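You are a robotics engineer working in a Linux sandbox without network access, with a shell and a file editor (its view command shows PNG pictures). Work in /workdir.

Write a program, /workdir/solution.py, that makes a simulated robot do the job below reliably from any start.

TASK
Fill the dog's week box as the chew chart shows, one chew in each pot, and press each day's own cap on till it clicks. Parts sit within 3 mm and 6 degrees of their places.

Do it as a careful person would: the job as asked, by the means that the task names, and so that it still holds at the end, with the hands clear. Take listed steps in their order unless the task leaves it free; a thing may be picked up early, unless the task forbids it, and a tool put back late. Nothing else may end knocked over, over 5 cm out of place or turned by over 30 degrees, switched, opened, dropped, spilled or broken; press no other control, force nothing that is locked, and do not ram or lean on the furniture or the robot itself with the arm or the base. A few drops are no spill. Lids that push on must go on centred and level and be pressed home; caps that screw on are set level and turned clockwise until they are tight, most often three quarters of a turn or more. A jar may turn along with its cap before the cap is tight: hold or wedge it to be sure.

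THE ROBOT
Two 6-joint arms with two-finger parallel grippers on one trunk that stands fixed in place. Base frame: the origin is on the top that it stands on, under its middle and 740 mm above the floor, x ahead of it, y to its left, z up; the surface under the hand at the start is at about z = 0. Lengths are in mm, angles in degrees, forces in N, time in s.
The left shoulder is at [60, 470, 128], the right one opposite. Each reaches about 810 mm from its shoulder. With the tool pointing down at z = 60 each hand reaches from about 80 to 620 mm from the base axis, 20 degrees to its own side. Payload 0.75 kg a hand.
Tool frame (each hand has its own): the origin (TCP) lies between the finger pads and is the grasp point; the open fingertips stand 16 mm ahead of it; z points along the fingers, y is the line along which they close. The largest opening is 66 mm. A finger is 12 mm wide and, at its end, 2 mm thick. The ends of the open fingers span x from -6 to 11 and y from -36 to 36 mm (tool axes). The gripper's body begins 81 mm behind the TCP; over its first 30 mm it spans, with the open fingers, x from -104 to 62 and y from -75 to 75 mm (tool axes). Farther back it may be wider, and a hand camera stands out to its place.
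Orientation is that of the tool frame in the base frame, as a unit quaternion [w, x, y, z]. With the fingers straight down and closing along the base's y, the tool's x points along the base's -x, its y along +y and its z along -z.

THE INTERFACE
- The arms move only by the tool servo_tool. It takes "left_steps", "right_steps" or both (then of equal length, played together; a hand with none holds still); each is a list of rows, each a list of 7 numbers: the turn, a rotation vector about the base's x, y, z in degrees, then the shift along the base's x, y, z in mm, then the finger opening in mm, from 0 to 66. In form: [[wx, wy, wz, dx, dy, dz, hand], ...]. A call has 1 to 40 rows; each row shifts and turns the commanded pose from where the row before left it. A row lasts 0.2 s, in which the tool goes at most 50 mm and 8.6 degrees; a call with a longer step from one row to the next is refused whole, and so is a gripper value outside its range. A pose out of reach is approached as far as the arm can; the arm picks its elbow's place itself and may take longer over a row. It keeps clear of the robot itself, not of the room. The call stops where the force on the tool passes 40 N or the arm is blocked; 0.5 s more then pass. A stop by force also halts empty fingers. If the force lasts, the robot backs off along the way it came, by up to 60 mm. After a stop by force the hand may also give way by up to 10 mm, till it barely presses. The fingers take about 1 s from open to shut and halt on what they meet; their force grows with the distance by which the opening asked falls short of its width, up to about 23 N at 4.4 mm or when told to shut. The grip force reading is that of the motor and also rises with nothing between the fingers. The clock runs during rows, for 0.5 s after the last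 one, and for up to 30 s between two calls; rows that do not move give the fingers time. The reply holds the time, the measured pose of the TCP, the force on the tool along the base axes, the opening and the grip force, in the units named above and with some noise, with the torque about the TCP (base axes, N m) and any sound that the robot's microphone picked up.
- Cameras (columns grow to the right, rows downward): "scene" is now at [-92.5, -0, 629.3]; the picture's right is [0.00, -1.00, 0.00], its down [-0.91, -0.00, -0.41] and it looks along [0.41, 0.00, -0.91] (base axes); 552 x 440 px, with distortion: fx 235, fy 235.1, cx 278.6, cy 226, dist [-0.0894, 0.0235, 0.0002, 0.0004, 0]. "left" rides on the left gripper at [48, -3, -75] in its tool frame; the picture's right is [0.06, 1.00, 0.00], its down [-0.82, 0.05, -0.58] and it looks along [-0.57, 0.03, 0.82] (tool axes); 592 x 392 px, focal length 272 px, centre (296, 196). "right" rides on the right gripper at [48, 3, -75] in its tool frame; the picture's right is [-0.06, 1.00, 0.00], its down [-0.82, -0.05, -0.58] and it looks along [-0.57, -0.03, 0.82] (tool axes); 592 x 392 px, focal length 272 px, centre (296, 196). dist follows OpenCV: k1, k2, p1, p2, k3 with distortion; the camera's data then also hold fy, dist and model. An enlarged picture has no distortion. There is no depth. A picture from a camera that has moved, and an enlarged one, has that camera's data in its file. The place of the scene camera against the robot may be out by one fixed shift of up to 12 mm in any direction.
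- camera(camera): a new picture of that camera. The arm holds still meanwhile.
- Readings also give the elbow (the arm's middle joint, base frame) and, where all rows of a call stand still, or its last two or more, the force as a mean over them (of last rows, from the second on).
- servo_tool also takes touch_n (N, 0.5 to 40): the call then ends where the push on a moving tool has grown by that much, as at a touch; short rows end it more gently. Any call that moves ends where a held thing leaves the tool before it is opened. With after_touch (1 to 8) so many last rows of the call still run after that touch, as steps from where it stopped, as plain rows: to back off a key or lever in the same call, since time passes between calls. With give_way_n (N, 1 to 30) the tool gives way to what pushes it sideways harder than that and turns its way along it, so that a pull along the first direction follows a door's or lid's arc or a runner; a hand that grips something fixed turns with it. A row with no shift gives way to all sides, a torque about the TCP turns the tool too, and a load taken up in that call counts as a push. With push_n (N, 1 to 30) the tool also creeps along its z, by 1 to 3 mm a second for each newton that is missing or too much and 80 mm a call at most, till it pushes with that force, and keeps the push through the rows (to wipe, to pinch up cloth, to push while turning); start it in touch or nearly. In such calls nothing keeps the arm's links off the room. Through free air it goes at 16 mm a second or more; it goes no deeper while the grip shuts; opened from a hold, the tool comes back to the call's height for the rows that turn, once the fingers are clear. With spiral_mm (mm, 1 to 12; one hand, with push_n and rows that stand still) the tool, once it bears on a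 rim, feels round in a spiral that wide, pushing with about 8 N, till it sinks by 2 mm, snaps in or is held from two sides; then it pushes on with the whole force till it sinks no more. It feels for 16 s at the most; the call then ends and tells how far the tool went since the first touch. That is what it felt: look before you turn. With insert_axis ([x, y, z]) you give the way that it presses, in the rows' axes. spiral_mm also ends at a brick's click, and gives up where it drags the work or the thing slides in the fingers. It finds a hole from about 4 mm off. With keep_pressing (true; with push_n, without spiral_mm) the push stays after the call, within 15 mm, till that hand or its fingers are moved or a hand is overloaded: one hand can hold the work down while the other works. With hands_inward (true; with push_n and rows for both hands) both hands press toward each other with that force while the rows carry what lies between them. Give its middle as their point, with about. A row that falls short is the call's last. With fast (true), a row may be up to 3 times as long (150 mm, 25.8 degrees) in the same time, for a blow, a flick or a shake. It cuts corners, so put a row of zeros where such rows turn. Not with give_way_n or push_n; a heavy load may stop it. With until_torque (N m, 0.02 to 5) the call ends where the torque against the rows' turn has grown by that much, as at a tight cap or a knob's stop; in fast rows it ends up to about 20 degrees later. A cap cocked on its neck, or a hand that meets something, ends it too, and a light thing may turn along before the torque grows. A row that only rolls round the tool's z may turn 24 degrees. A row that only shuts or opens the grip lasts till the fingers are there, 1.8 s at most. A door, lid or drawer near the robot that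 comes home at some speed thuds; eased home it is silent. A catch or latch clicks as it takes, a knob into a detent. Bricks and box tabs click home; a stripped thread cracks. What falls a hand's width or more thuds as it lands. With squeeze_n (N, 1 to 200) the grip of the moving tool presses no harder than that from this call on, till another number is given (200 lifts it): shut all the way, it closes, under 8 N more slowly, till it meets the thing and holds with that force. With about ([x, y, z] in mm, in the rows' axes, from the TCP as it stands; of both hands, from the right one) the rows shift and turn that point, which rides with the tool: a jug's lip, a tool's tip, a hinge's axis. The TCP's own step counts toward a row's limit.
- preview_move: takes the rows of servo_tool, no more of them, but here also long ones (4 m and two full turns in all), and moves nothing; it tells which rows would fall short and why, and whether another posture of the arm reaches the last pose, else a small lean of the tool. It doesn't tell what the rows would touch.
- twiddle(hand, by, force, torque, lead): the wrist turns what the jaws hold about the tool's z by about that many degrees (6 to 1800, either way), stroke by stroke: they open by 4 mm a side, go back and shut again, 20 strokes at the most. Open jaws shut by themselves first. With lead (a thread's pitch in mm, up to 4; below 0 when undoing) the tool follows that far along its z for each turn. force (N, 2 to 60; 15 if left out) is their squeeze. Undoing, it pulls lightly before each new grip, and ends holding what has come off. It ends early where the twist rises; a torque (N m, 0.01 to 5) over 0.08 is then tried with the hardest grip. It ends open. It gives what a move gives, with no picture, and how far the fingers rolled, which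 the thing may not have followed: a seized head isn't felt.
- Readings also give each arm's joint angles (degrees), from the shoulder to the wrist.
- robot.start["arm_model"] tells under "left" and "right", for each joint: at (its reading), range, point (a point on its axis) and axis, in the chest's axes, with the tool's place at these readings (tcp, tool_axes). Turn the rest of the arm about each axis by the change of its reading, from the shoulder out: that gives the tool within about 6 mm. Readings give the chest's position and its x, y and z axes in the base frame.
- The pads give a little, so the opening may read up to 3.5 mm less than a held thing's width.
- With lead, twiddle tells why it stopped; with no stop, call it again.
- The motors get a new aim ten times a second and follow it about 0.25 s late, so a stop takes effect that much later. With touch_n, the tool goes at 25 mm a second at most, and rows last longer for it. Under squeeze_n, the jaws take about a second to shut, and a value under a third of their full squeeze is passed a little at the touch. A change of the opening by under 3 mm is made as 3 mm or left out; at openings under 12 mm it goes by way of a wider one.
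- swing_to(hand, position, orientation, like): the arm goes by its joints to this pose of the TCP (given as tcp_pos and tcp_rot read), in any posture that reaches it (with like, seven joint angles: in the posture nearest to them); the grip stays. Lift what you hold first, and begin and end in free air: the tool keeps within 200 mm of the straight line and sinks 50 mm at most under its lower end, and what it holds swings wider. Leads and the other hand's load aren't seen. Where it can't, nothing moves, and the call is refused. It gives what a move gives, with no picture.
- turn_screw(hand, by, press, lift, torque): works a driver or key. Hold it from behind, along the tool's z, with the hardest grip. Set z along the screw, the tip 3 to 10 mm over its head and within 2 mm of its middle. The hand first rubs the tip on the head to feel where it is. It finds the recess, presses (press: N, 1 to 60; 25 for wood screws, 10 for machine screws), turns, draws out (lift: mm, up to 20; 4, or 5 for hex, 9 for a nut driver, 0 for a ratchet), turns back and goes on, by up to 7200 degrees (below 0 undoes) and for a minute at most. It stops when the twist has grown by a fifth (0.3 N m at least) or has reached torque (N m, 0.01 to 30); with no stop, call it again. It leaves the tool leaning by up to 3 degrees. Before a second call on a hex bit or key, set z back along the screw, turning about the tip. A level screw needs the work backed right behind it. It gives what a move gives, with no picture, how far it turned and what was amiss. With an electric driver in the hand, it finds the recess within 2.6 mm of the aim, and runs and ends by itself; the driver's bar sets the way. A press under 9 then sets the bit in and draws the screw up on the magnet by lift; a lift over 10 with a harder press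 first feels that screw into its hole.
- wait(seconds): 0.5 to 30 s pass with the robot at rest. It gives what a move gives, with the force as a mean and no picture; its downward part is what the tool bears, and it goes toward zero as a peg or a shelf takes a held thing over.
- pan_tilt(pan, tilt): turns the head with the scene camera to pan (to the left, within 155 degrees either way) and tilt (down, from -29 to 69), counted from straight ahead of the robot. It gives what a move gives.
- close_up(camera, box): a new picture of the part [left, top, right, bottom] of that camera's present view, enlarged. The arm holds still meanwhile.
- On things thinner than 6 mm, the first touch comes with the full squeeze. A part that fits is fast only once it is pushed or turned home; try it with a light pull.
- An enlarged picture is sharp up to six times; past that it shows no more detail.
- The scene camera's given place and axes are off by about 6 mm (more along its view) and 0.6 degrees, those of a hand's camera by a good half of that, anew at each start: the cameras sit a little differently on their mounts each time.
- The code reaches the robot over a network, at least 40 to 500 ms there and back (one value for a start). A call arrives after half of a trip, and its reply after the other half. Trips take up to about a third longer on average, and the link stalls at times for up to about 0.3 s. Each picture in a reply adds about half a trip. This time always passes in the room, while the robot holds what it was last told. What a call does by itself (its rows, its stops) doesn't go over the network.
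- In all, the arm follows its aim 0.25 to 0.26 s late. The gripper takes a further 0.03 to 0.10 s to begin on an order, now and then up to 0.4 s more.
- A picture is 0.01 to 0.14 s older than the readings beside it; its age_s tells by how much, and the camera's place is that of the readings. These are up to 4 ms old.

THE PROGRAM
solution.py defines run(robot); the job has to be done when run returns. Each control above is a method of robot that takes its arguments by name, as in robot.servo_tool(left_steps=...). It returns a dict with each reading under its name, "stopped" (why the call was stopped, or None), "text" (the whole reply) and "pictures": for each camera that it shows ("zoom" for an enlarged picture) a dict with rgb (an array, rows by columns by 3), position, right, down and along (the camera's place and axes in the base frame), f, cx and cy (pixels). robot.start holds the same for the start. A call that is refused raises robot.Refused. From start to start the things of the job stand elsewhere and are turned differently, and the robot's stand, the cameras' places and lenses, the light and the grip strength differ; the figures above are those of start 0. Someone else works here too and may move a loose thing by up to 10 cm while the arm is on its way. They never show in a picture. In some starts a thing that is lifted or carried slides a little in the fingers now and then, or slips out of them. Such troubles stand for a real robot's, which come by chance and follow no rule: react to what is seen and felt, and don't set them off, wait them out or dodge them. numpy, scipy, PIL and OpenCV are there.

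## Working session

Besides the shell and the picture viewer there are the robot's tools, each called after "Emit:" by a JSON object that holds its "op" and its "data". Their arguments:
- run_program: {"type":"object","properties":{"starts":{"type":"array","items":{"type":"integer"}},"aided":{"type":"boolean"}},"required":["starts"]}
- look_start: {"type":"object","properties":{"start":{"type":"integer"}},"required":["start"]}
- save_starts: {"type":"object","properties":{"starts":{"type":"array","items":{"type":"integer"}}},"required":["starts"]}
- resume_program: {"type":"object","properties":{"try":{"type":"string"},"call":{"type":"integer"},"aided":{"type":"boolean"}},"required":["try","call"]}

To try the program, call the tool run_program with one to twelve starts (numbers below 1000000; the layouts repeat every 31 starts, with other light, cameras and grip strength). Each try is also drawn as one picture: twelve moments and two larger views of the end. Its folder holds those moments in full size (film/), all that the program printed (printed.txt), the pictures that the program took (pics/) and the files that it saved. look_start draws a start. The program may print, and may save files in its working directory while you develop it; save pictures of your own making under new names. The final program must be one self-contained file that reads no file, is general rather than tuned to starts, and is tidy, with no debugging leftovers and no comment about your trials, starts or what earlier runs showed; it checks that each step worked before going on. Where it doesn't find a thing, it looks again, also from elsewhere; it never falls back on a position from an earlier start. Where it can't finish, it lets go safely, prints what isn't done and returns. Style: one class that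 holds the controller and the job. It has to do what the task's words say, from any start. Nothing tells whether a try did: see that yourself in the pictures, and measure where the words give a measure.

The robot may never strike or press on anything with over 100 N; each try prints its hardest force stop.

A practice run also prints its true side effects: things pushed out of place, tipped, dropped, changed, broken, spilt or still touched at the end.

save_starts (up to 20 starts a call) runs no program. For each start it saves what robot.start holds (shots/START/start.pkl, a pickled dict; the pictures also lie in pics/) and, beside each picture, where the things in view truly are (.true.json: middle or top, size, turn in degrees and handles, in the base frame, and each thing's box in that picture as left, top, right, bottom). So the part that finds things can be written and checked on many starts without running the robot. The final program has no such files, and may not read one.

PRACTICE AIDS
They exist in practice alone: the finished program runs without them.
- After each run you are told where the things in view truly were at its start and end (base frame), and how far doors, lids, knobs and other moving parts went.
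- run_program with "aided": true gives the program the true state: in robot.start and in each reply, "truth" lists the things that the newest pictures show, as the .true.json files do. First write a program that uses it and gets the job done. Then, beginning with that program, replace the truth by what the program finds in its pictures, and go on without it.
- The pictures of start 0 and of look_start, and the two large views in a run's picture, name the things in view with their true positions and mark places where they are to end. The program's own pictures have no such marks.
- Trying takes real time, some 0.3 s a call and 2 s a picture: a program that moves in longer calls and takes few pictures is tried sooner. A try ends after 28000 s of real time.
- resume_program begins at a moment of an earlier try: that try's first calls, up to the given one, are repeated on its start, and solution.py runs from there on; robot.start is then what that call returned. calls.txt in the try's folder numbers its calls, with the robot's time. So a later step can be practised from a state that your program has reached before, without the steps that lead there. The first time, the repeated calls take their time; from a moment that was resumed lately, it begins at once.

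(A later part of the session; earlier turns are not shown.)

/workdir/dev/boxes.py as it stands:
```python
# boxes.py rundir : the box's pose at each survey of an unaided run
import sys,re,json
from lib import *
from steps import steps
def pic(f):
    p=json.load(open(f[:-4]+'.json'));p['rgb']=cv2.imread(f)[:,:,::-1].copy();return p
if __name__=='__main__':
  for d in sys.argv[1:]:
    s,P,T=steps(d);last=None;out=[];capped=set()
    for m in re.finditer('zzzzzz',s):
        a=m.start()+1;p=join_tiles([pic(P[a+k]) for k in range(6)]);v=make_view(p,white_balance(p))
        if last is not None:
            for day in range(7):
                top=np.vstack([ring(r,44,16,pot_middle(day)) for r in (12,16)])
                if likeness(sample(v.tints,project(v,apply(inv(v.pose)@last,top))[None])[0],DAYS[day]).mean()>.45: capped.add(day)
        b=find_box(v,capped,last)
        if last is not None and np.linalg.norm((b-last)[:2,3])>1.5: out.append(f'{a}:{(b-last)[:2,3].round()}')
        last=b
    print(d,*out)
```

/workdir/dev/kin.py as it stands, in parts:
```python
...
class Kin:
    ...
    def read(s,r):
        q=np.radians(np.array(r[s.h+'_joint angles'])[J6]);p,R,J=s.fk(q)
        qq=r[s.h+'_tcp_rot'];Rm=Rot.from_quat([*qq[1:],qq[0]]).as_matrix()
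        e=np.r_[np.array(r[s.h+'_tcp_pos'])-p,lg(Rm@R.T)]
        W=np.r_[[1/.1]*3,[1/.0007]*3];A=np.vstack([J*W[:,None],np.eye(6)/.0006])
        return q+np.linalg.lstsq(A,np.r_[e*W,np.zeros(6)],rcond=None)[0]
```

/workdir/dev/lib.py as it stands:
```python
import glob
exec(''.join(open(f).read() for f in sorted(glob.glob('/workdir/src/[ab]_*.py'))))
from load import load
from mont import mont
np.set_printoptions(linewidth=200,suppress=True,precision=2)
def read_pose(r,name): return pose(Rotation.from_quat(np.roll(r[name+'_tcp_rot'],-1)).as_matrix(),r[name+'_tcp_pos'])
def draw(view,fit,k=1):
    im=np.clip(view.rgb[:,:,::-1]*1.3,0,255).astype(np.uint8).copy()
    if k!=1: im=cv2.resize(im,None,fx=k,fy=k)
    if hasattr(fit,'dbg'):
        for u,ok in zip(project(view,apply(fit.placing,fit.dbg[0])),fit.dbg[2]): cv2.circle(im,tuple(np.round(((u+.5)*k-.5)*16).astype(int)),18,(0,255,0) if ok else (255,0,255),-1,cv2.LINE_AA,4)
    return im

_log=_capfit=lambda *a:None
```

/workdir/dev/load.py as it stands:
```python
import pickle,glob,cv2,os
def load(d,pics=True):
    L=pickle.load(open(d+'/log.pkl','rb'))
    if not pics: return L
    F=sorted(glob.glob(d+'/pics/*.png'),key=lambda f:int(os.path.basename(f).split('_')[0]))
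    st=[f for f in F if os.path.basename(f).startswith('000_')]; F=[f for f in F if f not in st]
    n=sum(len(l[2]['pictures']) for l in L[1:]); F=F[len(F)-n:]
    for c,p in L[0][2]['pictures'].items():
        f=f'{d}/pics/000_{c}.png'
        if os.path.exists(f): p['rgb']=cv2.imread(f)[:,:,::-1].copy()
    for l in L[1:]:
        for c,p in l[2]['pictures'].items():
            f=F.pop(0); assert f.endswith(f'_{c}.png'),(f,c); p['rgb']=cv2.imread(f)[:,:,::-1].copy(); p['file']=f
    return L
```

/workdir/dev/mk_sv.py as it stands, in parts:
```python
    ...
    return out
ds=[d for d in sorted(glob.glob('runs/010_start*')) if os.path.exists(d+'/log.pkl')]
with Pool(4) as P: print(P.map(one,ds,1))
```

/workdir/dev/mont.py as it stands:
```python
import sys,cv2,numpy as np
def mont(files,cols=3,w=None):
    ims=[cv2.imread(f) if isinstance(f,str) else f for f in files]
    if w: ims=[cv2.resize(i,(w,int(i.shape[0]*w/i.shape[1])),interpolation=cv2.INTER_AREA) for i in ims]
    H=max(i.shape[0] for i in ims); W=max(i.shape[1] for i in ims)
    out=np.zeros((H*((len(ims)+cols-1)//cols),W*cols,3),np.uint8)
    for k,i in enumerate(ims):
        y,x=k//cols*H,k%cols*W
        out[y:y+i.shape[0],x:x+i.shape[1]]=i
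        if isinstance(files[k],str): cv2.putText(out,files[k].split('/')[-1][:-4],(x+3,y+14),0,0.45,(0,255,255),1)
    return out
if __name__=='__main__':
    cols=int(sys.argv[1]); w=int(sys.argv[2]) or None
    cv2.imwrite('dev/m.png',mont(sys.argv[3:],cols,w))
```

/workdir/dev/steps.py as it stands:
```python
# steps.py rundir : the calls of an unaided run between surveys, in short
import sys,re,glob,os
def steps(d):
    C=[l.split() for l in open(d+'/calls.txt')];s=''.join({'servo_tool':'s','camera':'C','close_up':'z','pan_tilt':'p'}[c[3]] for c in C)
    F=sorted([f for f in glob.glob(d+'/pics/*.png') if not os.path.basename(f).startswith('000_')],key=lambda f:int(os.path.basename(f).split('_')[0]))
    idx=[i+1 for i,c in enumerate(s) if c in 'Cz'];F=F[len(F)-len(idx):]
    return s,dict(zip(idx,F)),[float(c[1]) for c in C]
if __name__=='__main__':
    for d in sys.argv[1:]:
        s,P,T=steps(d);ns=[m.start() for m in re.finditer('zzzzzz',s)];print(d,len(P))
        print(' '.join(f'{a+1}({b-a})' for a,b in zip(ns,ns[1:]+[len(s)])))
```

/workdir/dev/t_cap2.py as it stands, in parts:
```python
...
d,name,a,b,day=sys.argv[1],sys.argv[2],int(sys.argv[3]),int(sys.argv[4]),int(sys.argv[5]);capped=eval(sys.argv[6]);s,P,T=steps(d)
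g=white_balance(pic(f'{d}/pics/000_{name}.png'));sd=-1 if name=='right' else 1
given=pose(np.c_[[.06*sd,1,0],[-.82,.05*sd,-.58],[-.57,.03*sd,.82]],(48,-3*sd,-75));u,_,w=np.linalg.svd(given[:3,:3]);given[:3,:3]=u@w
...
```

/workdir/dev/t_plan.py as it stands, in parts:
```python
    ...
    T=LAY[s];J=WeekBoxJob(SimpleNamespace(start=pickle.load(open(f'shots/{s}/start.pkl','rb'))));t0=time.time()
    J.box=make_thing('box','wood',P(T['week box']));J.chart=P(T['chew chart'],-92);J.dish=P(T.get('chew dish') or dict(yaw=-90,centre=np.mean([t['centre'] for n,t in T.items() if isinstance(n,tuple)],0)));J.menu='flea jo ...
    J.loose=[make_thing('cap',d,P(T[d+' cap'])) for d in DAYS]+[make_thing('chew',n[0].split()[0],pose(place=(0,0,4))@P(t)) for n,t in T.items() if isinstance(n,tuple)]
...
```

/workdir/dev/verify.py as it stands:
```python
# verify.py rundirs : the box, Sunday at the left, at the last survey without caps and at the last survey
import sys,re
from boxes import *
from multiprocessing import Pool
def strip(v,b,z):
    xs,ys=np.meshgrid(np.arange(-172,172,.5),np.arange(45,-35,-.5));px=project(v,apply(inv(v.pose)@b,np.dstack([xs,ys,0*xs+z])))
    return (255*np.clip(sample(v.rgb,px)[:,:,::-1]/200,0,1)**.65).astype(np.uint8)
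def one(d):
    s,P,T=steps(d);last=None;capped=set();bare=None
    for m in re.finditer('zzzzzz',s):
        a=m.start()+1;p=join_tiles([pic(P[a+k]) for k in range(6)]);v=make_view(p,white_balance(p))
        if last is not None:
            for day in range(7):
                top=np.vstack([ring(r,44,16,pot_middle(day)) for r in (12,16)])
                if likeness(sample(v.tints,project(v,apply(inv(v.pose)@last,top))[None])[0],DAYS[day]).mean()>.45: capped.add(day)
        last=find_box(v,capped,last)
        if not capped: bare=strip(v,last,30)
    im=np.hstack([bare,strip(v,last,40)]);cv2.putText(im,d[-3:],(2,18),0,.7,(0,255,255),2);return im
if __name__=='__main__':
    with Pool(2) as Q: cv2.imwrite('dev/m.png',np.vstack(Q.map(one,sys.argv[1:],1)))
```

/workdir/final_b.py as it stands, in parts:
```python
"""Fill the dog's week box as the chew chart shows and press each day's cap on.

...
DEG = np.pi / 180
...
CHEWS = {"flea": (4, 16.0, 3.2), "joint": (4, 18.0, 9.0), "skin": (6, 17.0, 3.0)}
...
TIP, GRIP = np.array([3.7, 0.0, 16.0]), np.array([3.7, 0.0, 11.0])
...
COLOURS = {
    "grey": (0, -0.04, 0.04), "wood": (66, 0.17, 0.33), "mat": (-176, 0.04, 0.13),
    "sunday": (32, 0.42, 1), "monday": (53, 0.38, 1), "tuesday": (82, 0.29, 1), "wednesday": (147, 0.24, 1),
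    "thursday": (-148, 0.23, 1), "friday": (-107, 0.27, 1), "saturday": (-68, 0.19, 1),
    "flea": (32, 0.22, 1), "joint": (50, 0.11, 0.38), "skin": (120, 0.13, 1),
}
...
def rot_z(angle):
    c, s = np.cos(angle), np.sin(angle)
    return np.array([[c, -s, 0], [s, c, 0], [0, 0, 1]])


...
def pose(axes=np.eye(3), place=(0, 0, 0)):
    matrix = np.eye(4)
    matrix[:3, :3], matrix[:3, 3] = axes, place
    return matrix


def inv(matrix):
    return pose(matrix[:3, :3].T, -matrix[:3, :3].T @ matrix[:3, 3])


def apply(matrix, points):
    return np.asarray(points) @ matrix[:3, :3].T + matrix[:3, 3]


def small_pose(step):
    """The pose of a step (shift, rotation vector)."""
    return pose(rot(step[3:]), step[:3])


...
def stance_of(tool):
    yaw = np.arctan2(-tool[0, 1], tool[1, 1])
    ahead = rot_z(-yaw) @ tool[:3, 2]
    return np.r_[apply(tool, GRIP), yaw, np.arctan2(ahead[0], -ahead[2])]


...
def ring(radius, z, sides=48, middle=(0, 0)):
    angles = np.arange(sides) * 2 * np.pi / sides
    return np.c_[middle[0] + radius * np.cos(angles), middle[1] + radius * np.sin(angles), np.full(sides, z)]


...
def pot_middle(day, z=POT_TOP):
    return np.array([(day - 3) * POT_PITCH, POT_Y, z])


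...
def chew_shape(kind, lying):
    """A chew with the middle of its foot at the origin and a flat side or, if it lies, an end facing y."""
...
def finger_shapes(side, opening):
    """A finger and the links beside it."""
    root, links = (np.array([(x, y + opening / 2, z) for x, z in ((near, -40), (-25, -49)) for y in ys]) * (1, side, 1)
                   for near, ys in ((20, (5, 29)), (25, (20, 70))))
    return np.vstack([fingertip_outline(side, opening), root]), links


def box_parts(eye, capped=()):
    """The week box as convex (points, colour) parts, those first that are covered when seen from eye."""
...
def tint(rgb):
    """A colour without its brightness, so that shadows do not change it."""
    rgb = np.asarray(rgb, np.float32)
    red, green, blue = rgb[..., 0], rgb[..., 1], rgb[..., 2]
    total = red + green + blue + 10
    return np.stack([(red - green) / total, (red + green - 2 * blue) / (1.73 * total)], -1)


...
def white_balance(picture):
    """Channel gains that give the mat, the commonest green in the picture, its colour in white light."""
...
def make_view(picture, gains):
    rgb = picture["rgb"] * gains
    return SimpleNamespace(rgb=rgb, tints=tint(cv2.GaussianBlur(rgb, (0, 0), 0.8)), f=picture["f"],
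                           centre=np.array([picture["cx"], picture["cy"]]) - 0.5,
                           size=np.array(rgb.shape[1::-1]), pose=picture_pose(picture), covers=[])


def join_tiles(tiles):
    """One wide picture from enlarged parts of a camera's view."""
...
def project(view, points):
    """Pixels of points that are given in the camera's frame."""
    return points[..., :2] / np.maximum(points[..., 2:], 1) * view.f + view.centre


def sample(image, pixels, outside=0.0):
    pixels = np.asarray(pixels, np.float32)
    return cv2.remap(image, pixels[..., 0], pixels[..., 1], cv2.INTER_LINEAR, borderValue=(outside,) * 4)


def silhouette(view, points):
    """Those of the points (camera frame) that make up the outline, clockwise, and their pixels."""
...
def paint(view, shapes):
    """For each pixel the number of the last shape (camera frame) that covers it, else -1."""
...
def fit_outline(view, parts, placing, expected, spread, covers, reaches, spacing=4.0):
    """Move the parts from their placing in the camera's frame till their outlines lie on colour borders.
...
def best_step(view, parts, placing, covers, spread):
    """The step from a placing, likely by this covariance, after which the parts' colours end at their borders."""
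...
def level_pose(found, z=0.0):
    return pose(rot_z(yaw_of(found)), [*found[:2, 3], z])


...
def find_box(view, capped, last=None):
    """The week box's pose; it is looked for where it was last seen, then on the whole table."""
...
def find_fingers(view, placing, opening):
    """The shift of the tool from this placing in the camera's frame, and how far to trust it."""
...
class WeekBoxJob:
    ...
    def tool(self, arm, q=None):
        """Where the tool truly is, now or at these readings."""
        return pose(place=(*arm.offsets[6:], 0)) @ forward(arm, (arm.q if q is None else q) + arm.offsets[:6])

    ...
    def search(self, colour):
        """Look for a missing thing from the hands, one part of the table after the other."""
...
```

View /workdir/dev/m.png

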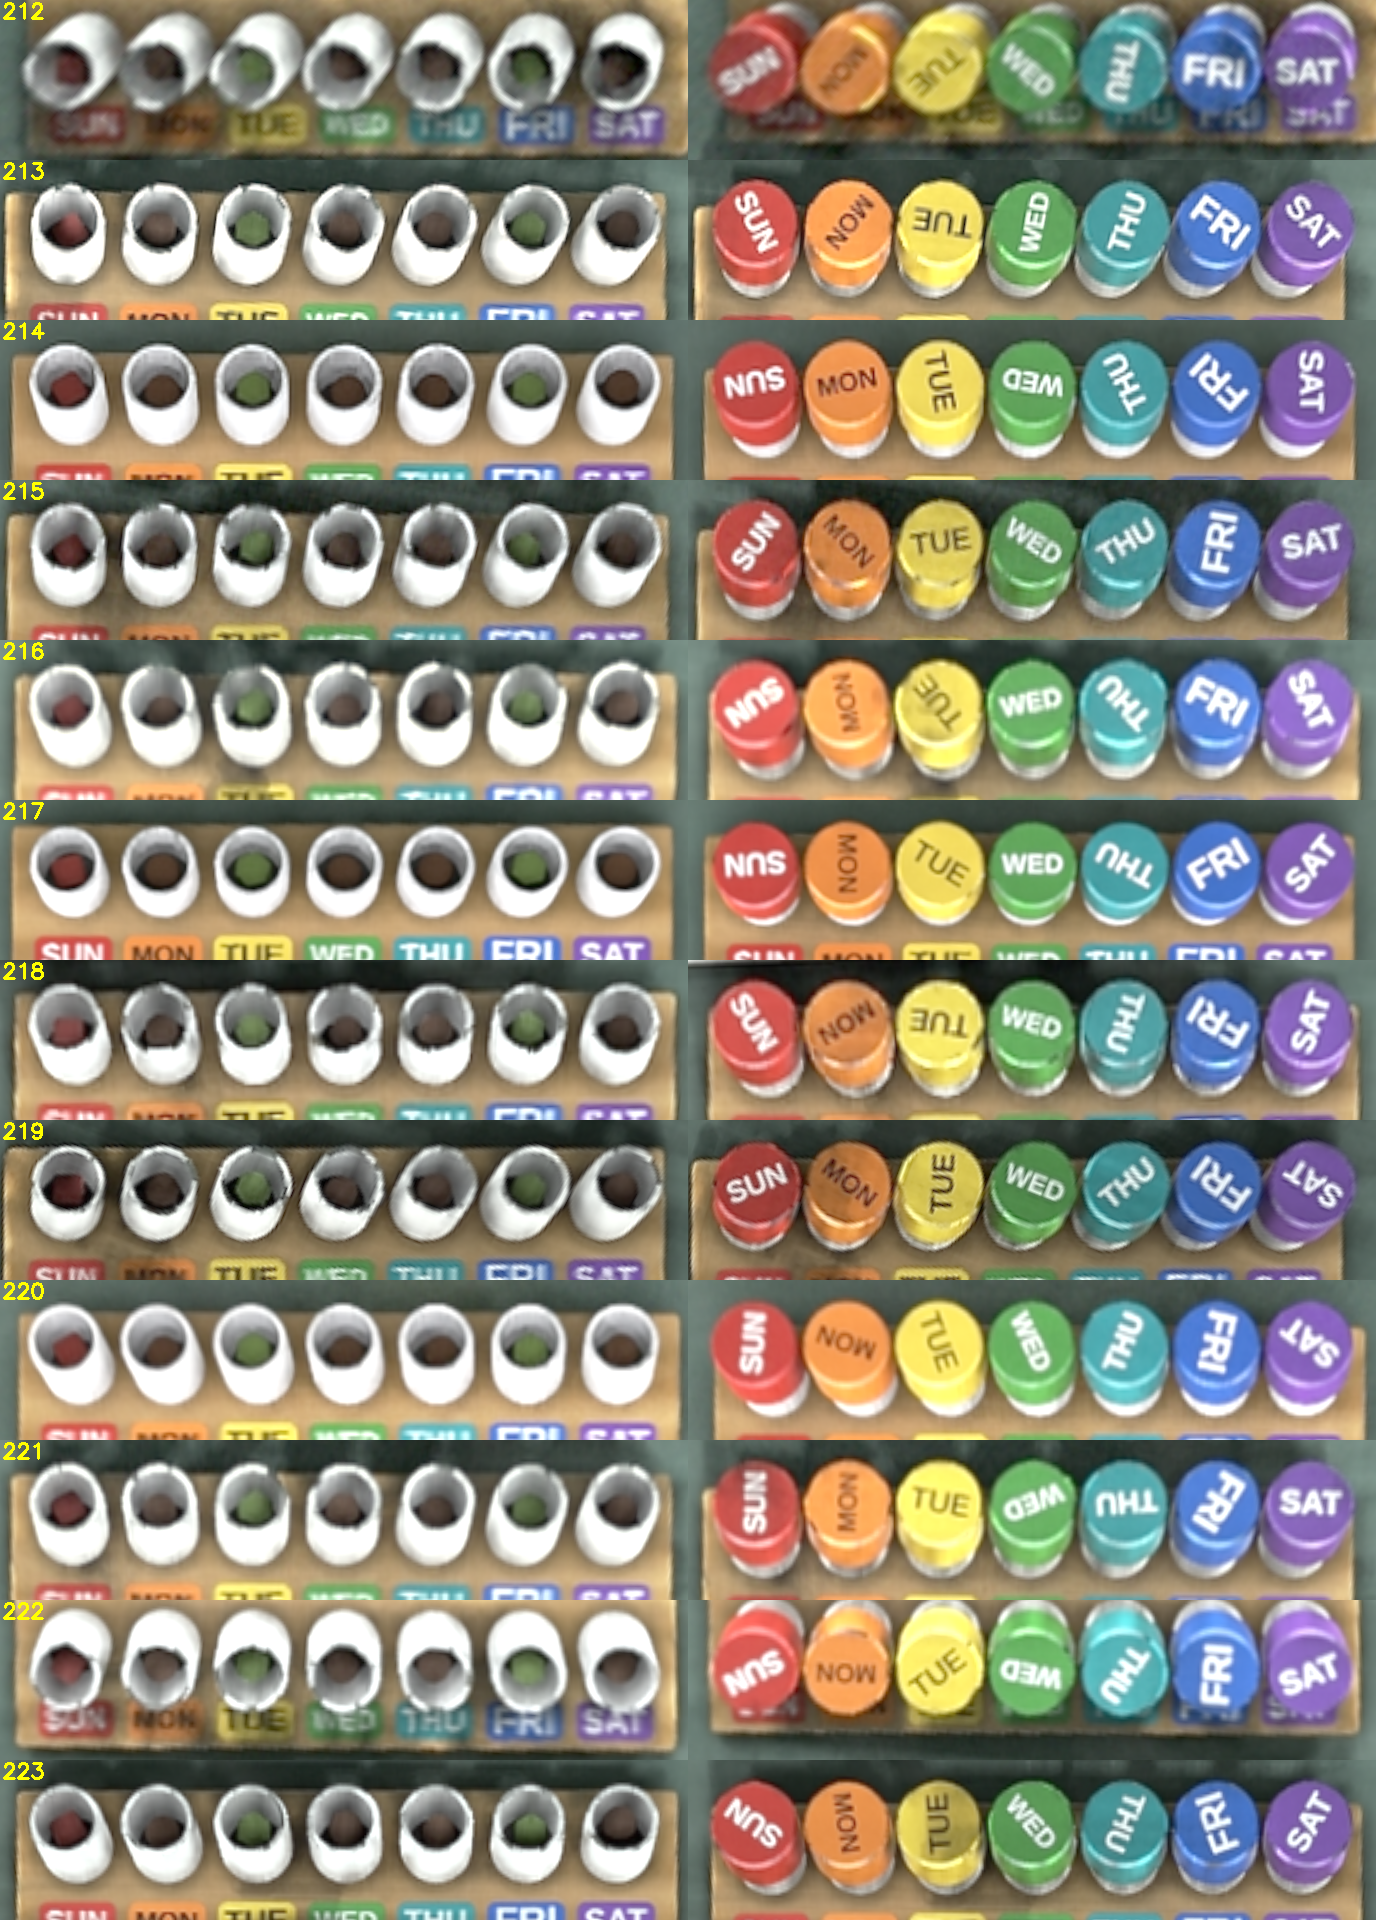

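```bash
cd /workdir && cat > dev/t_inpot.py <<'E'
# t_inpot.py rundirs : each chew's offset from its pot's middle, from the hand picture after its release
import sys,re,json,os
from boxes import *
from multiprocessing import Pool
MENU='flea joint skin joint joint skin joint'.split()
def one(d):
    s,P,T=steps(d);ns=[m.start() for m in re.finditer('zzzzzz',s)];out=[];last=None
    L=load(d,False) if os.path.exists(d+'/log.pkl') else None
    G={n:white_balance(pic(f'{d}/pics/000_{n}.png')) for n in('left','right')}
    for a,b in zip(ns,ns[1:]):
        if len(out)==7: break
        if not re.search('sssCss$',s[a:b]): continue
        k=b-2;name=P[k][:-4].split('_')[-1];sd=-1 if name=='right' else 1
        p=join_tiles([pic(P[a+1+j]) for j in range(6)]);last=find_box(make_view(p,white_balance(p)),set(),last);box=level_pose(last)
        given=pose(np.c_[[.06*sd,1,0],[-.82,.05*sd,-.58],[-.57,.03*sd,.82]],(48,-3*sd,-75));u,_,w=np.linalg.svd(given[:3,:3]);given[:3,:3]=u@w
        mount=given@pose(place=-find_fingers(make_view(pic(f'{d}/pics/000_{name}.png'),G[name]),inv(given),66)[0])
        v=make_view(pic(P[k]),G[name]);cov=[apply(inv(mount),x) for side in (-1,1) for x in finger_shapes(side,35)]
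        pl=inv(v.pose)@box;parts=box_parts(inv(pl)[:3,3]);S=np.diag(np.r_[10,10,8,3*DEG,3*DEG,4*DEG]**2)
        pl=pl@small_pose(best_step(v,parts,pl,cov,S));f=fit_outline(v,parts,pl,pl,S,cov,(10,6,4,3,3));pl=f.placing
        day=int(round(apply(inv(pl)@inv(mount),TIP)[0]/46))+3;kind=MENU[day]
        K=4;c=project(v,apply(pl,pot_middle(day)));o=c-60;xs,ys=np.meshgrid(*[np.arange(0,120,1/K)]*2);px=np.dstack([xs,ys])+o
        def mask(pts):
            m=np.zeros(xs.shape,np.uint8);cv2.fillConvexPoly(m,np.round((silhouette(v,pts)[1]-o)*K*4).astype(np.int32),1,shift=2);return m>0
        ap=mask(apply(pl,ring(14.3,36,48,pot_middle(day))))&(sample((paint(v,cov)<0).astype(np.float32),px)>.99)
        rgb=sample(v.rgb,px);hue=COLOURS[kind][0]*DEG;t=tint(rgb)@(np.cos(hue),np.sin(hue));y=np.clip(t/np.percentile(t[ap],85),0,1)[ap]-.5
        sh=chew_shape(kind,False)+(0,0,14);sh=sh[sh[:,2]>24];sh=np.vstack([sh,sh[sh[:,2]<28.5]-(0,0,6)])
        def score(x): return y[mask(apply(pl,sh@rot_z(x[2]).T+pot_middle(day,0)+(*x[:2],0)))[ap]].sum()
        n=CHEWS[kind][0];best=max(((i,j,w) for i in range(-6,7,2) for j in range(-6,7,2) for w in (np.arange(4)*np.pi/2/n if kind!='joint' else [0])),key=score)
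        for st in (1,1,.5,.25): best=max((np.add(best,(i*st,j*st,w*st*.1)) for i in(-1,0,1) for j in(-1,0,1) for w in(-1,0,1)),key=score)
        tr=None
        if L:
            Tr=L[k][2].get('truth',[]);B=[t for t in Tr if t['name']=='week box']
            if B:
                bx=pose(rot_z(B[0]['yaw']*DEG),[*B[0]['centre'][:2],0]);tr=min((apply(inv(bx),t['centre'])[:2]-pot_middle(day)[:2] for t in Tr if t['name'].endswith('chew')),key=np.linalg.norm)
        im=(255*np.clip(rgb[:,:,::-1]/200,0,1)**.55).astype(np.uint8).copy()
        cv2.polylines(im,[np.round((silhouette(v,apply(pl,sh@rot_z(best[2]).T+pot_middle(day,0)+(*best[:2],0)))[1]-o)*K).astype(np.int32)],1,(0,255,255),1)
        cv2.polylines(im,[np.round((project(v,apply(pl,ring(15,36,48,pot_middle(day))))-o)*K).astype(np.int32)],1,(255,0,255),1)
        cv2.putText(im,f'{d[-3:]} d{day} {np.hypot(*best[:2]):.1f}',(5,35),0,1.2,(0,255,255),2)
        out.append((d,k,day,best[:2],tr,im,f.share))
    return out
if __name__=='__main__':
    with Pool(2) as Q: O=sum(Q.map(one,sys.argv[1:],1),[])
    O.sort(key=lambda o:-np.hypot(*o[3]));r=np.array([np.hypot(*o[3]) for o in O])
    print(len(O),'offset pct',np.percentile(r,[50,75,90,95,100]),'>3:',(r>3).sum(),'>2.5:',(r>2.5).sum())
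    D=np.array([o[3]-o[4] for o in O if o[4] is not None and np.hypot(*o[4])<9])
    if len(D): print('vs truth',D.mean(0),D.std(0))
    for o in O[:8]: print(o[0][5:],o[1],o[2],o[3],o[4],round(o[6],2))
    cv2.imwrite('dev/m.png',mont([o[5] for o in O[:8]],4,300))
E
python3 dev/t_inpot.py runs/022_start{48,51,52,54,58,62} && python3 dev/t_inpot.py runs/025_start*
```

```text
42 offset pct [1.27 1.9  2.22 2.3  3.51] >3: 1 >2.5: 1
vs truth [-0.2  -0.57] [0.79 1.03]
022_start52 154 1 [-0.25 -3.5 ] [-0.55 -1.95] 0.9
022_start52 306 4 [-1.5 -2. ] [-0.38 -0.78] 0.9
022_start54 337 0 [ 1.75 -1.5 ] [ 1.3  -1.44] 0.99
022_start58 294 2 [2.25 0.25] [ 0.88 -0.52] 0.91
022_start62 169 4 [ 2. -1.] [ 0.73 -2.54] 0.92
022_start48 351 6 [-1.5 -1.5] [-0.24 -1.65] 0.96
022_start54 210 3 [ 1.5 -1.5] [ 1.47 -1.21] 0.97
022_start51 88 3 [-2.  -0.5] [-1.14  0.04] 0.99
84 offset pct [1.55 2.03 2.9  3.08 4.16] >3: 7 >2.5: 13
025_start215 291 2 [3.5  2.25] None 0.95
025_start212 73 0 [ 0. -4.] None 0.83
025_start223 53 6 [0.75 3.5 ] None 0.87
025_start212 365 6 [-2.5  -2.25] None 0.96
025_start220 135 4 [ 3.   -0.75] None 0.98
025_start216 251 2 [2.   2.25] None 0.95
025_start223 102 5 [3.   0.25] None 0.9
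025_start214 211 3 [3. 0.] None 0.98
```

View /workdir/dev/m.png

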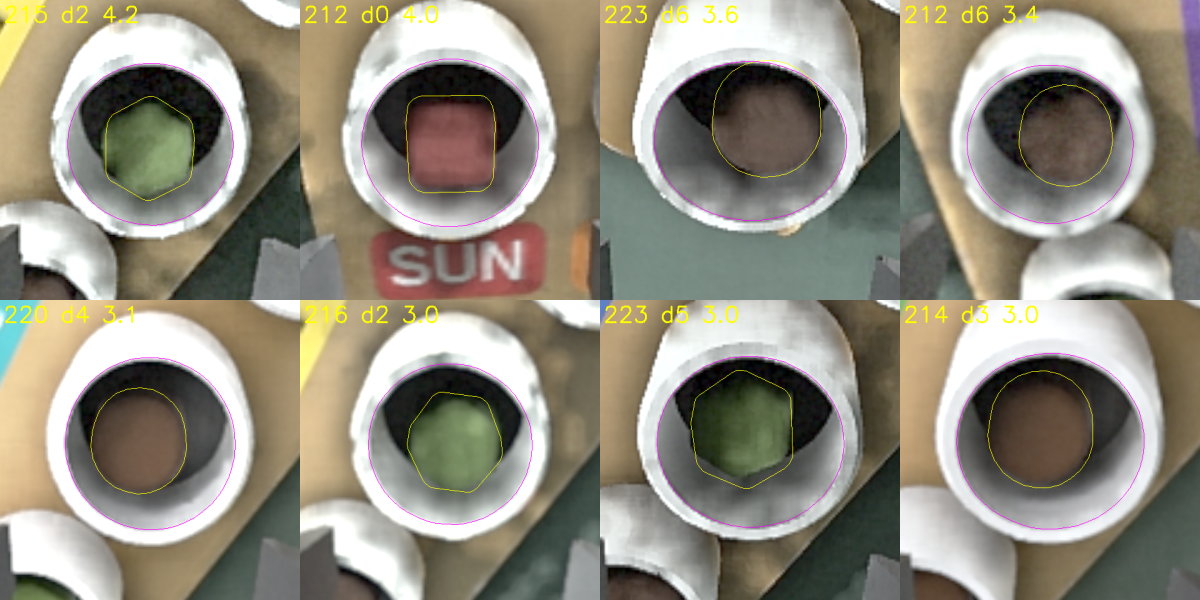

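```bash
cd /workdir; ls start0 start0/pics; python3 -c "
import json;d=json.load(open('shots/0/pics/000_scene.true.json'));print(str(d)[:1200])"; python3 -c "
import cv2;im=cv2.imread('start0/pics/000_scene.png');cv2.imwrite('dev/m.png',cv2.resize(im,None,fx=2,fy=2,interpolation=cv2.INTER_CUBIC))"
```

```text
start0:
pics

start0/pics:
000_left.json
000_left.png
000_right.json
000_right.png
000_scene.json
000_scene.png
{'time_s': 0.0, 'things': [{'name': 'week box', 'centre': [163.0, -16.0, 18.0], 'size': [340.0, 85.0, 36.0], 'yaw': -87.0, 'tilt': 0, 'foot_top_z': [0.0, 36.0], 'box': [223, 219, 348, 254]}, {'name': 'flea chew', 'centre': [300.0, 313.0, 12.0], 'size': [20.0, 20.0, 16.0], 'yaw': -120.0, 'tilt': 0, 'foot_top_z': [4.0, 20.0], 'box': [174, 190, 181, 197]}, {'name': 'joint chew', 'centre': [318.0, 270.0, 12.0], 'size': [18.0, 18.0, 16.0], 'yaw': -95.0, 'tilt': 0, 'foot_top_z': [4.0, 20.0], 'box': [189, 184, 196, 192]}, {'name': 'skin chew', 'centre': [326.0, 361.0, 12.0], 'size': [19.0, 17.0, 16.0], 'yaw': -70.0, 'tilt': 0, 'foot_top_z': [4.0, 20.0], 'box': [161, 183, 168, 190]}, {'name': 'joint chew', 'centre': [345.0, 319.0, 12.0], 'size': [18.0, 18.0, 16.0], 'yaw': -45.0, 'tilt': 0, 'foot_top_z': [4.0, 20.0], 'box': [175, 178, 182, 185]}, {'name': 'joint chew', 'centre': [340.0, 233.0, 12.0], 'size': [18.0, 18.0, 16.0], 'yaw': -20.0, 'tilt': 0, 'foot_top_z': [4.0, 20.0], 'box': [202, 179, 209, 186]}, {'name': 'skin chew', 'centre': [271.0, 266.0, 12.0], 'size': [19.0, 17.0, 16.0], 'yaw': 5.0, 'tilt': 0, 'foot_top_z': [4.0, 20.0], 'box': [188, 198, 195, 206]}, {'name': 'joint chew', 
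```

View /workdir/dev/m.png

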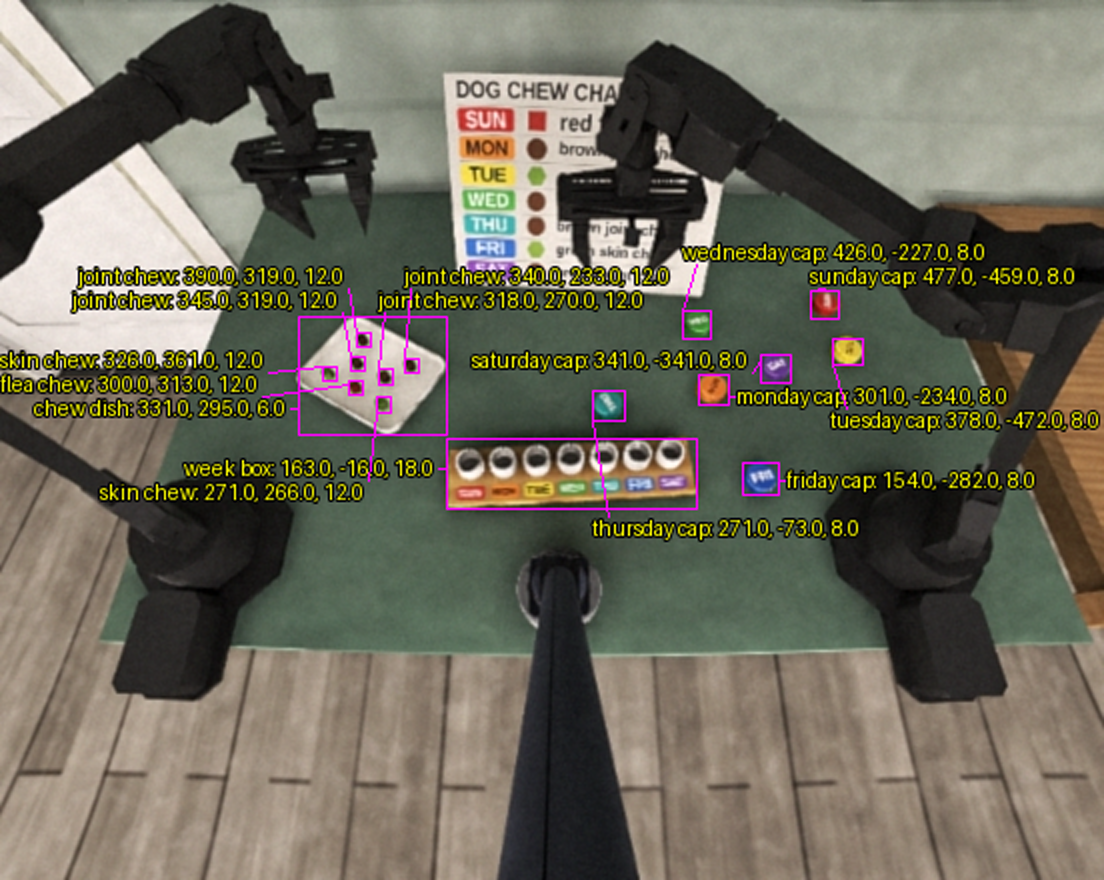

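```bash
cd /workdir && python3 - <<'E'
s=open('dev/t_inpot.py').read()
s=s.replace("t=tint(rgb)@(np.cos(hue),np.sin(hue));y=np.clip(t/np.percentile(t[ap],85),0,1)[ap]-.5","t=tint(rgb)@(np.cos(hue),np.sin(hue))*(rgb.sum(2)+10)**.8;y=np.clip(t/np.percentile(t[ap],80),0,1)[ap]-.5")
s=s.replace("sh=np.vstack([sh,sh[sh[:,2]<28.5]-(0,0,6)])","sh=np.vstack([sh,sh[sh[:,2]<28.5]-(0,0,1)])")
s=s.replace("out.append((d,k,day,best[:2],tr,im,f.share))","tool=inv(pl)@inv(mount);st=stance_of(tool);out.append((d,k,day,best[:2],tr,im,f.share,name,kind,st[3],st[4],tool[2,1]))")
s=s.replace("    cv2.imwrite(","    import pickle;pickle.dump([o[:5]+o[6:] for o in O],open('dev/inpot.pkl','wb'))\n    cv2.imwrite(")
open('dev/t_inpot.py','w').write(s)
E
python3 dev/t_inpot.py runs/022_start* runs/024_start* | head -2; cp dev/inpot.pkl dev/inpot22.pkl; python3 dev/t_inpot.py runs/025_start* | head -9; cp dev/inpot.pkl dev/inpot25.pkl; python3 dev/rel.py runs/022_start* runs/024_start* | head -32 | cut -c1-230
```

```text
98 offset pct [1.38 1.73 2.13 2.5  3.82] >3: 2 >2.5: 4
vs truth [-0.02 -0.41] [0.81 1.06]
84 offset pct [1.35 2.   2.47 2.85 3.95] >3: 4 >2.5: 9
025_start223 53 6 [1.25 3.75] None 0.87
025_start215 291 2 [3.25 1.75] None 0.95
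025_start212 73 0 [ 0.25 -3.5 ] None 0.83
025_start212 365 6 [-2.25 -2.5 ] None 0.96
025_start216 251 2 [1.75 2.25] None 0.95
025_start220 135 4 [ 2.75 -0.75] None 0.98
025_start212 332 5 [-2. -2.] None 0.93
025_start214 211 3 [ 2.75 -0.25] None 0.98
02266 j d6 lean  -2 tilt  1 est -0.1  0.5 z29.0 | before -0.5  0.5 | after -4.1  0.9 | w 17.1 22.1 | tcp -0.0 0.1 -0.1
02258 j d6 lean   1 tilt  1 est -0.3  0.4 z29.3 | before  0.2 -0.2 | after  0.4 -3.8 | w 17.1 22.1 | tcp -0.1 0.0 0.0
02251 j d4 lean   0 tilt  1 est  1.3 -0.5 z28.9 | before  1.8 -0.7 | after  2.3 -2.0 | w 17.1 22.1 | tcp 0.0 1.1 0.1
022115 s d2 lean  -0 tilt  1 est  0.3 -0.5 z32.2 | before  0.8  1.1 | after  2.2 -2.2 | w 16.1 21.0 | tcp 0.1 -0.1 0.1
02264 j d1 lean   0 tilt  1 est -1.9  0.8 z29.6 | before -0.2 -0.5 | after -1.8 -2.2 | w 16.9 21.8 | tcp 0.4 -0.3 0.1
02251 s d2 lean  21 tilt  1 est  0.5  0.9 z29.6 | before -1.6  1.4 | after -2.5  1.1 | w 16.1 21.1 | tcp -0.4 -1.1 -0.1
02262 j d4 lean  10 tilt  1 est -0.3  0.1 z29.8 | before  1.0  0.3 | after  0.2 -2.6 | w 17.2 22.0 | tcp 0.1 -0.1 0.4
024208 f d0 lean  -1 tilt  2 est  0.8 -0.4 z31.3 | before  1.8  1.9 | after  1.8  1.9 | w 15.3 20.4 | tcp 0.0 0.0 0.1
02263 j d4 lean   9 tilt  1 est  1.0 -0.2 z29.2 | before  1.0  0.7 | after  2.3  1.1 | w 17.2 22.2 | tcp 0.2 0.3 0.0
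024208 j d6 lean  18 tilt  6 est  0.7 -0.3 z23.7 | before  0.0 -1.1 | after  2.2 -0.9 | w 17.2 22.1 | tcp 0.4 0.0 0.2
024203 j d1 lean   3 tilt  0 est -0.6  0.5 z29.0 | before -1.2  2.1 | after -1.2  2.1 | w 17.1 22.0 | tcp 0.1 -0.2 0.1
024208 j d3 lean  -1 tilt  1 est  0.1  0.6 z30.9 | before  1.3  1.2 | after  1.8 -1.6 | w 17.2 22.1 | tcp -0.1 0.1 0.2
02265 j d4 lean   1 tilt  1 est  1.9 -0.3 z29.9 | before  2.0  1.0 | after  2.4 -0.3 | w 17.2 22.2 | tcp 0.6 0.2 -0.2
02264 j d4 lean   2 tilt  1 est  0.4 -0.0 z29.8 | before  0.6  0.1 | after  1.0 -2.1 | w 17.1 22.1 | tcp 0.1 -0.1 0.1
02265 j d1 lean   1 tilt  1 est  0.1 -0.1 z31.6 | before  1.3  1.9 | after  1.3  1.9 | w 17.2 21.8 | tcp -0.1 0.2 0.1
02248 f d0 lean   2 tilt  0 est  0.3 -0.2 z30.0 | before -1.8  1.4 | after -1.0  2.0 | w 15.2 20.2 | tcp 0.1 -0.0 0.2
024203 f d0 lean   2 tilt  1 est  0.3  0.4 z30.4 | before -1.8  1.4 | after -1.0  2.0 | w 15.0 20.3 | tcp 0.2 -0.1 0.1
02251 j d6 lean  -0 tilt  1 est  0.3 -0.1 z29.6 | before  0.8 -1.2 | after  1.7 -1.3 | w 17.0 22.0 | tcp -0.1 -0.4 0.2
022100 f d0 lean   4 tilt  1 est  0.4  0.0 z31.0 | before  1.4  1.6 | after  1.4  1.6 | w 15.1 20.3 | tcp -0.1 0.0 0.0
02266 f d0 lean  -2 tilt  2 est  1.0  0.0 z30.7 | before  1.4  1.6 | after  1.4  1.6 | w 15.4 20.3 | tcp 0.2 0.1 0.0
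022115 f d0 lean  -0 tilt  1 est  0.8  0.2 z31.1 | before  1.7  2.0 | after  2.0  0.6 | w 15.4 20.3 | tcp -0.1 0.2 0.2
02254 j d6 lean  -1 tilt  1 est  0.1 -0.1 z30.2 | before  0.6 -1.9 | after  0.6 -1.9 | w 17.0 22.1 | tcp -0.2 -0.0 -0.2
f 14 est [0.26 0.12] [0.53 0.24] before [0.15 1.19] [1.24 0.78] after [0.37 0.75] [1.05 1.06] after-est [0.11 0.64] [0.79 1.14] tilt [1. 2. 2.]
j 56 est [0.1  0.09] [0.6  0.38] before [0.25 0.15] [0.8  1.12] after [ 0.32 -0.21] [1.14 1.2 ] after-est [ 0.21 -0.3 ] [0.89 1.21] tilt [1. 2. 6.]
s 28 est [0.11 0.09] [0.46 0.39] before [0.14 0.37] [0.71 0.95] after [0.14 0.05] [0.99 0.74] after-est [ 0.03 -0.04] [0.91 0.74] tilt [1. 2. 2.]
-40 -6 1 after-est [1.81 0.7 ] [0. 0.]
-6 6 69 after-est [ 0.14 -0.04] [0.89 1.22]
6 16 16 after-est [ 0.29 -0.33] [0.57 1.06]
16 40 12 after-est [-0.17 -0.13] [1.06 0.59]
tilt -1 1 77 after-est [ 0.15 -0.19] [0.93 1.18]
tilt 1 2 19 after-est [0.07 0.32] [0.66 0.88]
tilt 2 3 1 after-est [-0.12 -0.25] [0. 0.]
```

```bash
cd /workdir && cat > dev/t_inpot2.py <<'E'
import pickle,sys
from lib import *
O=sum((pickle.load(open(f,'rb')) for f in sys.argv[1:]),[])
X=np.array([(rot_z(-o[8])[:2,:2]@o[3]) for o in O]);arm=np.array([o[6] for o in O]);kind=np.array([o[7] for o in O]);lean=np.array([o[9] for o in O])/DEG;roll=np.array([o[10] for o in O])/DEG;run=np.array([o[0][5:] for o in O])
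print('all',X.mean(0),X.std(0))
for a in('left','right'):
    for k in('flea','joint','skin'):
        m=(arm==a)&(kind==k);print(a,k,m.sum(),X[m].mean(0),X[m].std(0))
for lo,hi in((-40,6),(6,16),(16,40)):
    m=(lean>lo)&(lean<=hi);print('lean',lo,hi,m.sum(),X[m].mean(0),X[m].std(0))
print('roll',roll.mean(),roll.std(),np.corrcoef(roll,X[:,1])[0,1])
g=np.array([r+a for r,a in zip(run,arm)]);res=np.array([X[i]-X[(g==g[i])&(np.arange(len(g))!=i)].mean(0) for i in range(len(g)) if (g==g[i]).sum()>2]);print('leave-one-out by run+arm',res.std(0))
print(np.histogram(X[:,1],np.arange(-4.25,4.3,.5))[0]);print(np.histogram(X[:,0],np.arange(-4.25,4.3,.5))[0])
Y=np.array([(*(rot_z(-o[8])[:2,:2]@o[3]),*(rot_z(-o[8])[:2,:2]@o[4])) for o in O if o[4] is not None and np.hypot(*o[4])<9])
if len(Y): print('pic-truth',(Y[:,:2]-Y[:,2:]).mean(0),(Y[:,:2]-Y[:,2:]).std(0),'common sd',[np.sqrt(np.cov(Y[:,i],Y[:,i+2])[0,1]).round(2) for i in(0,1)],'truth sd',Y[:,2:].std(0))
E
python3 dev/t_inpot2.py dev/inpot22.pkl dev/inpot25.pkl
```

```text
all [ 1.08 -0.02] [0.75 0.93]
left flea 19 [ 0.95 -0.36] [0.43 0.9 ]
left joint 80 [1.2  0.05] [0.74 0.97]
left skin 40 [1.17 0.23] [0.8  0.83]
right flea 7 [ 1.24 -0.04] [1.12 0.31]
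right joint 24 [ 0.69 -0.43] [0.63 0.94]
right skin 12 [ 0.86 -0.  ] [0.55 0.78]
lean -40 6 121 [ 0.96 -0.1 ] [0.67 0.95]
lean 6 16 40 [ 1.27 -0.09] [0.68 0.9 ]
lean 16 40 21 [1.42 0.58] [1.03 0.62]
roll -0.22799050773191437 1.0621806013762263 0.19382539831248136
leave-one-out by run+arm [0.86 0.99]
[ 0  0  1  0  8 10 17 29 42 50 13  6  2  3  1  0  0]
[ 0  0  0  0  0  0  2  6 10 39 55 45 17  4  1  3  0]
pic-truth [0.71 0.01] [0.75 0.94] common sd [np.float64(0.77), np.float64(0.78)] truth sd [1.09 1.12]
```

```bash
cd /workdir && python3 - <<'E'
import sys,pickle;sys.path.insert(0,'dev')
from lib import *
for f in('dev/inpot22.pkl','dev/inpot25.pkl'):
    O=pickle.load(open(f,'rb'));X=np.array([rot_z(-o[8])[:2,:2]@o[3]-(.71,0) for o in O]);r=np.hypot(*X.T)
    print(f,len(r),np.percentile(r,[50,90,95,100]));print([(O[i][0][-3:],O[i][2],O[i][7],X[i].round(1).tolist(),round(float(r[i]),1)) for i in np.argsort(-r)[:7]])
# caps: true end places of run 025 against the line of the pots
T={212:((328,-16,124),[(396,-136),(370,-98),(344,-61),(318,-23),(292,15),(266,53),(240,91)]),
213:((320,-81,-83),[(316,58),(322,12),(327,-34),(332,-80),(337,-125),(343,-171),(348,-217)]),
214:((330,-24,-89),[(341,115),(341,69),(342,23),(342,-23),(343,-69),(343,-115),(344,-161)]),
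215:((352,-33,-80),[(341,106),(348,60),(356,15),(364,-31),(371,-76),(379,-121),(386,-167)]),
216:((340,26,-87),[(345,164),(347,118),(349,72),(352,26),(354,-20),(356,-65),(358,-111)]),
217:((165,-17,-87),[(169,121),(171,75),(174,29),(177,-17),(179,-63),(182,-108),(184,-154)]),
218:((300,-7,-93),[(318,130),(316,84),(314,38),(312,-8),(310,-54),(307,-100),(305,-146)]),
219:((272,-44,-69),[(234,90),(250,47),(267,4),(283,-39),(299,-82),(315,-126),(332,-169)]),
220:((299,76,-90),[(310,214),(310,168),(311,122),(311,76),(311,30),(312,-16),(312,-62)]),
221:((338,-47,-89),[(348,91),(348,45),(349,-1),(350,-47),(350,-93),(351,-139),(352,-185)]),
222:((355,14,94),[(353,-124),(350,-78),(346,-33),(343,13),(340,59),(336,105),(333,151)]),
223:((273,36,-90),[(285,174),(285,128),(285,82),(285,36),(285,-10),(284,-56),(284,-102)])}
print({k:round(float(max(np.hypot(*(apply(pose(rot_z(b[2]*DEG),(*b[:2],0)),pot_middle(d))[:2]-c[d])) for d in range(7))),1) for k,(b,c) in T.items()})
E
python3 - <<'E'
import sys,re;sys.path.insert(0,'/workdir/dev')
from steps import steps
s,P,T=steps('/workdir/runs/025_start221');ns=[m.start() for m in re.finditer('zzzzzz',s)]
print([(a+1,s[a+6:b]) for a,b in zip(ns,ns[1:]) if b-a<20])
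E
```

```text
dev/inpot22.pkl 98 [0.89 1.81 2.17 3.48]
[('t52', 1, 'joint', [1.4, -3.2], 3.5), ('208', 6, 'joint', [2.7, 0.1], 2.7), ('t51', 5, 'skin', [-0.4, 2.5], 2.5), ('203', 6, 'joint', [-0.1, 2.4], 2.4), ('115', 2, 'skin', [1.0, -2.1], 2.3), ('t65', 4, 'joint', [1.9, -1.0], 2.1), ('t65', 0, 'flea', [-0.2, -2.1], 2.1)]
dev/inpot25.pkl 84 [0.92 2.01 2.4  3.45]
[('223', 6, 'joint', [2.3, 2.6], 3.5), ('212', 6, 'joint', [0.7, 3.0], 3.1), ('215', 2, 'skin', [3.0, -0.2], 3.0), ('212', 0, 'flea', [2.8, 0.3], 2.8), ('220', 4, 'joint', [1.3, -2.0], 2.4), ('212', 5, 'skin', [1.3, 2.0], 2.4), ('214', 3, 'joint', [1.5, -1.6], 2.2)]
{212: 1.8, 213: 2.0, 214: 2.3, 215: 2.2, 216: 1.0, 217: 0.9, 218: 1.2, 219: 1.4, 220: 1.7, 221: 1.1, 222: 1.3, 223: 0.7}
[(31, 'sCsCss')]
```

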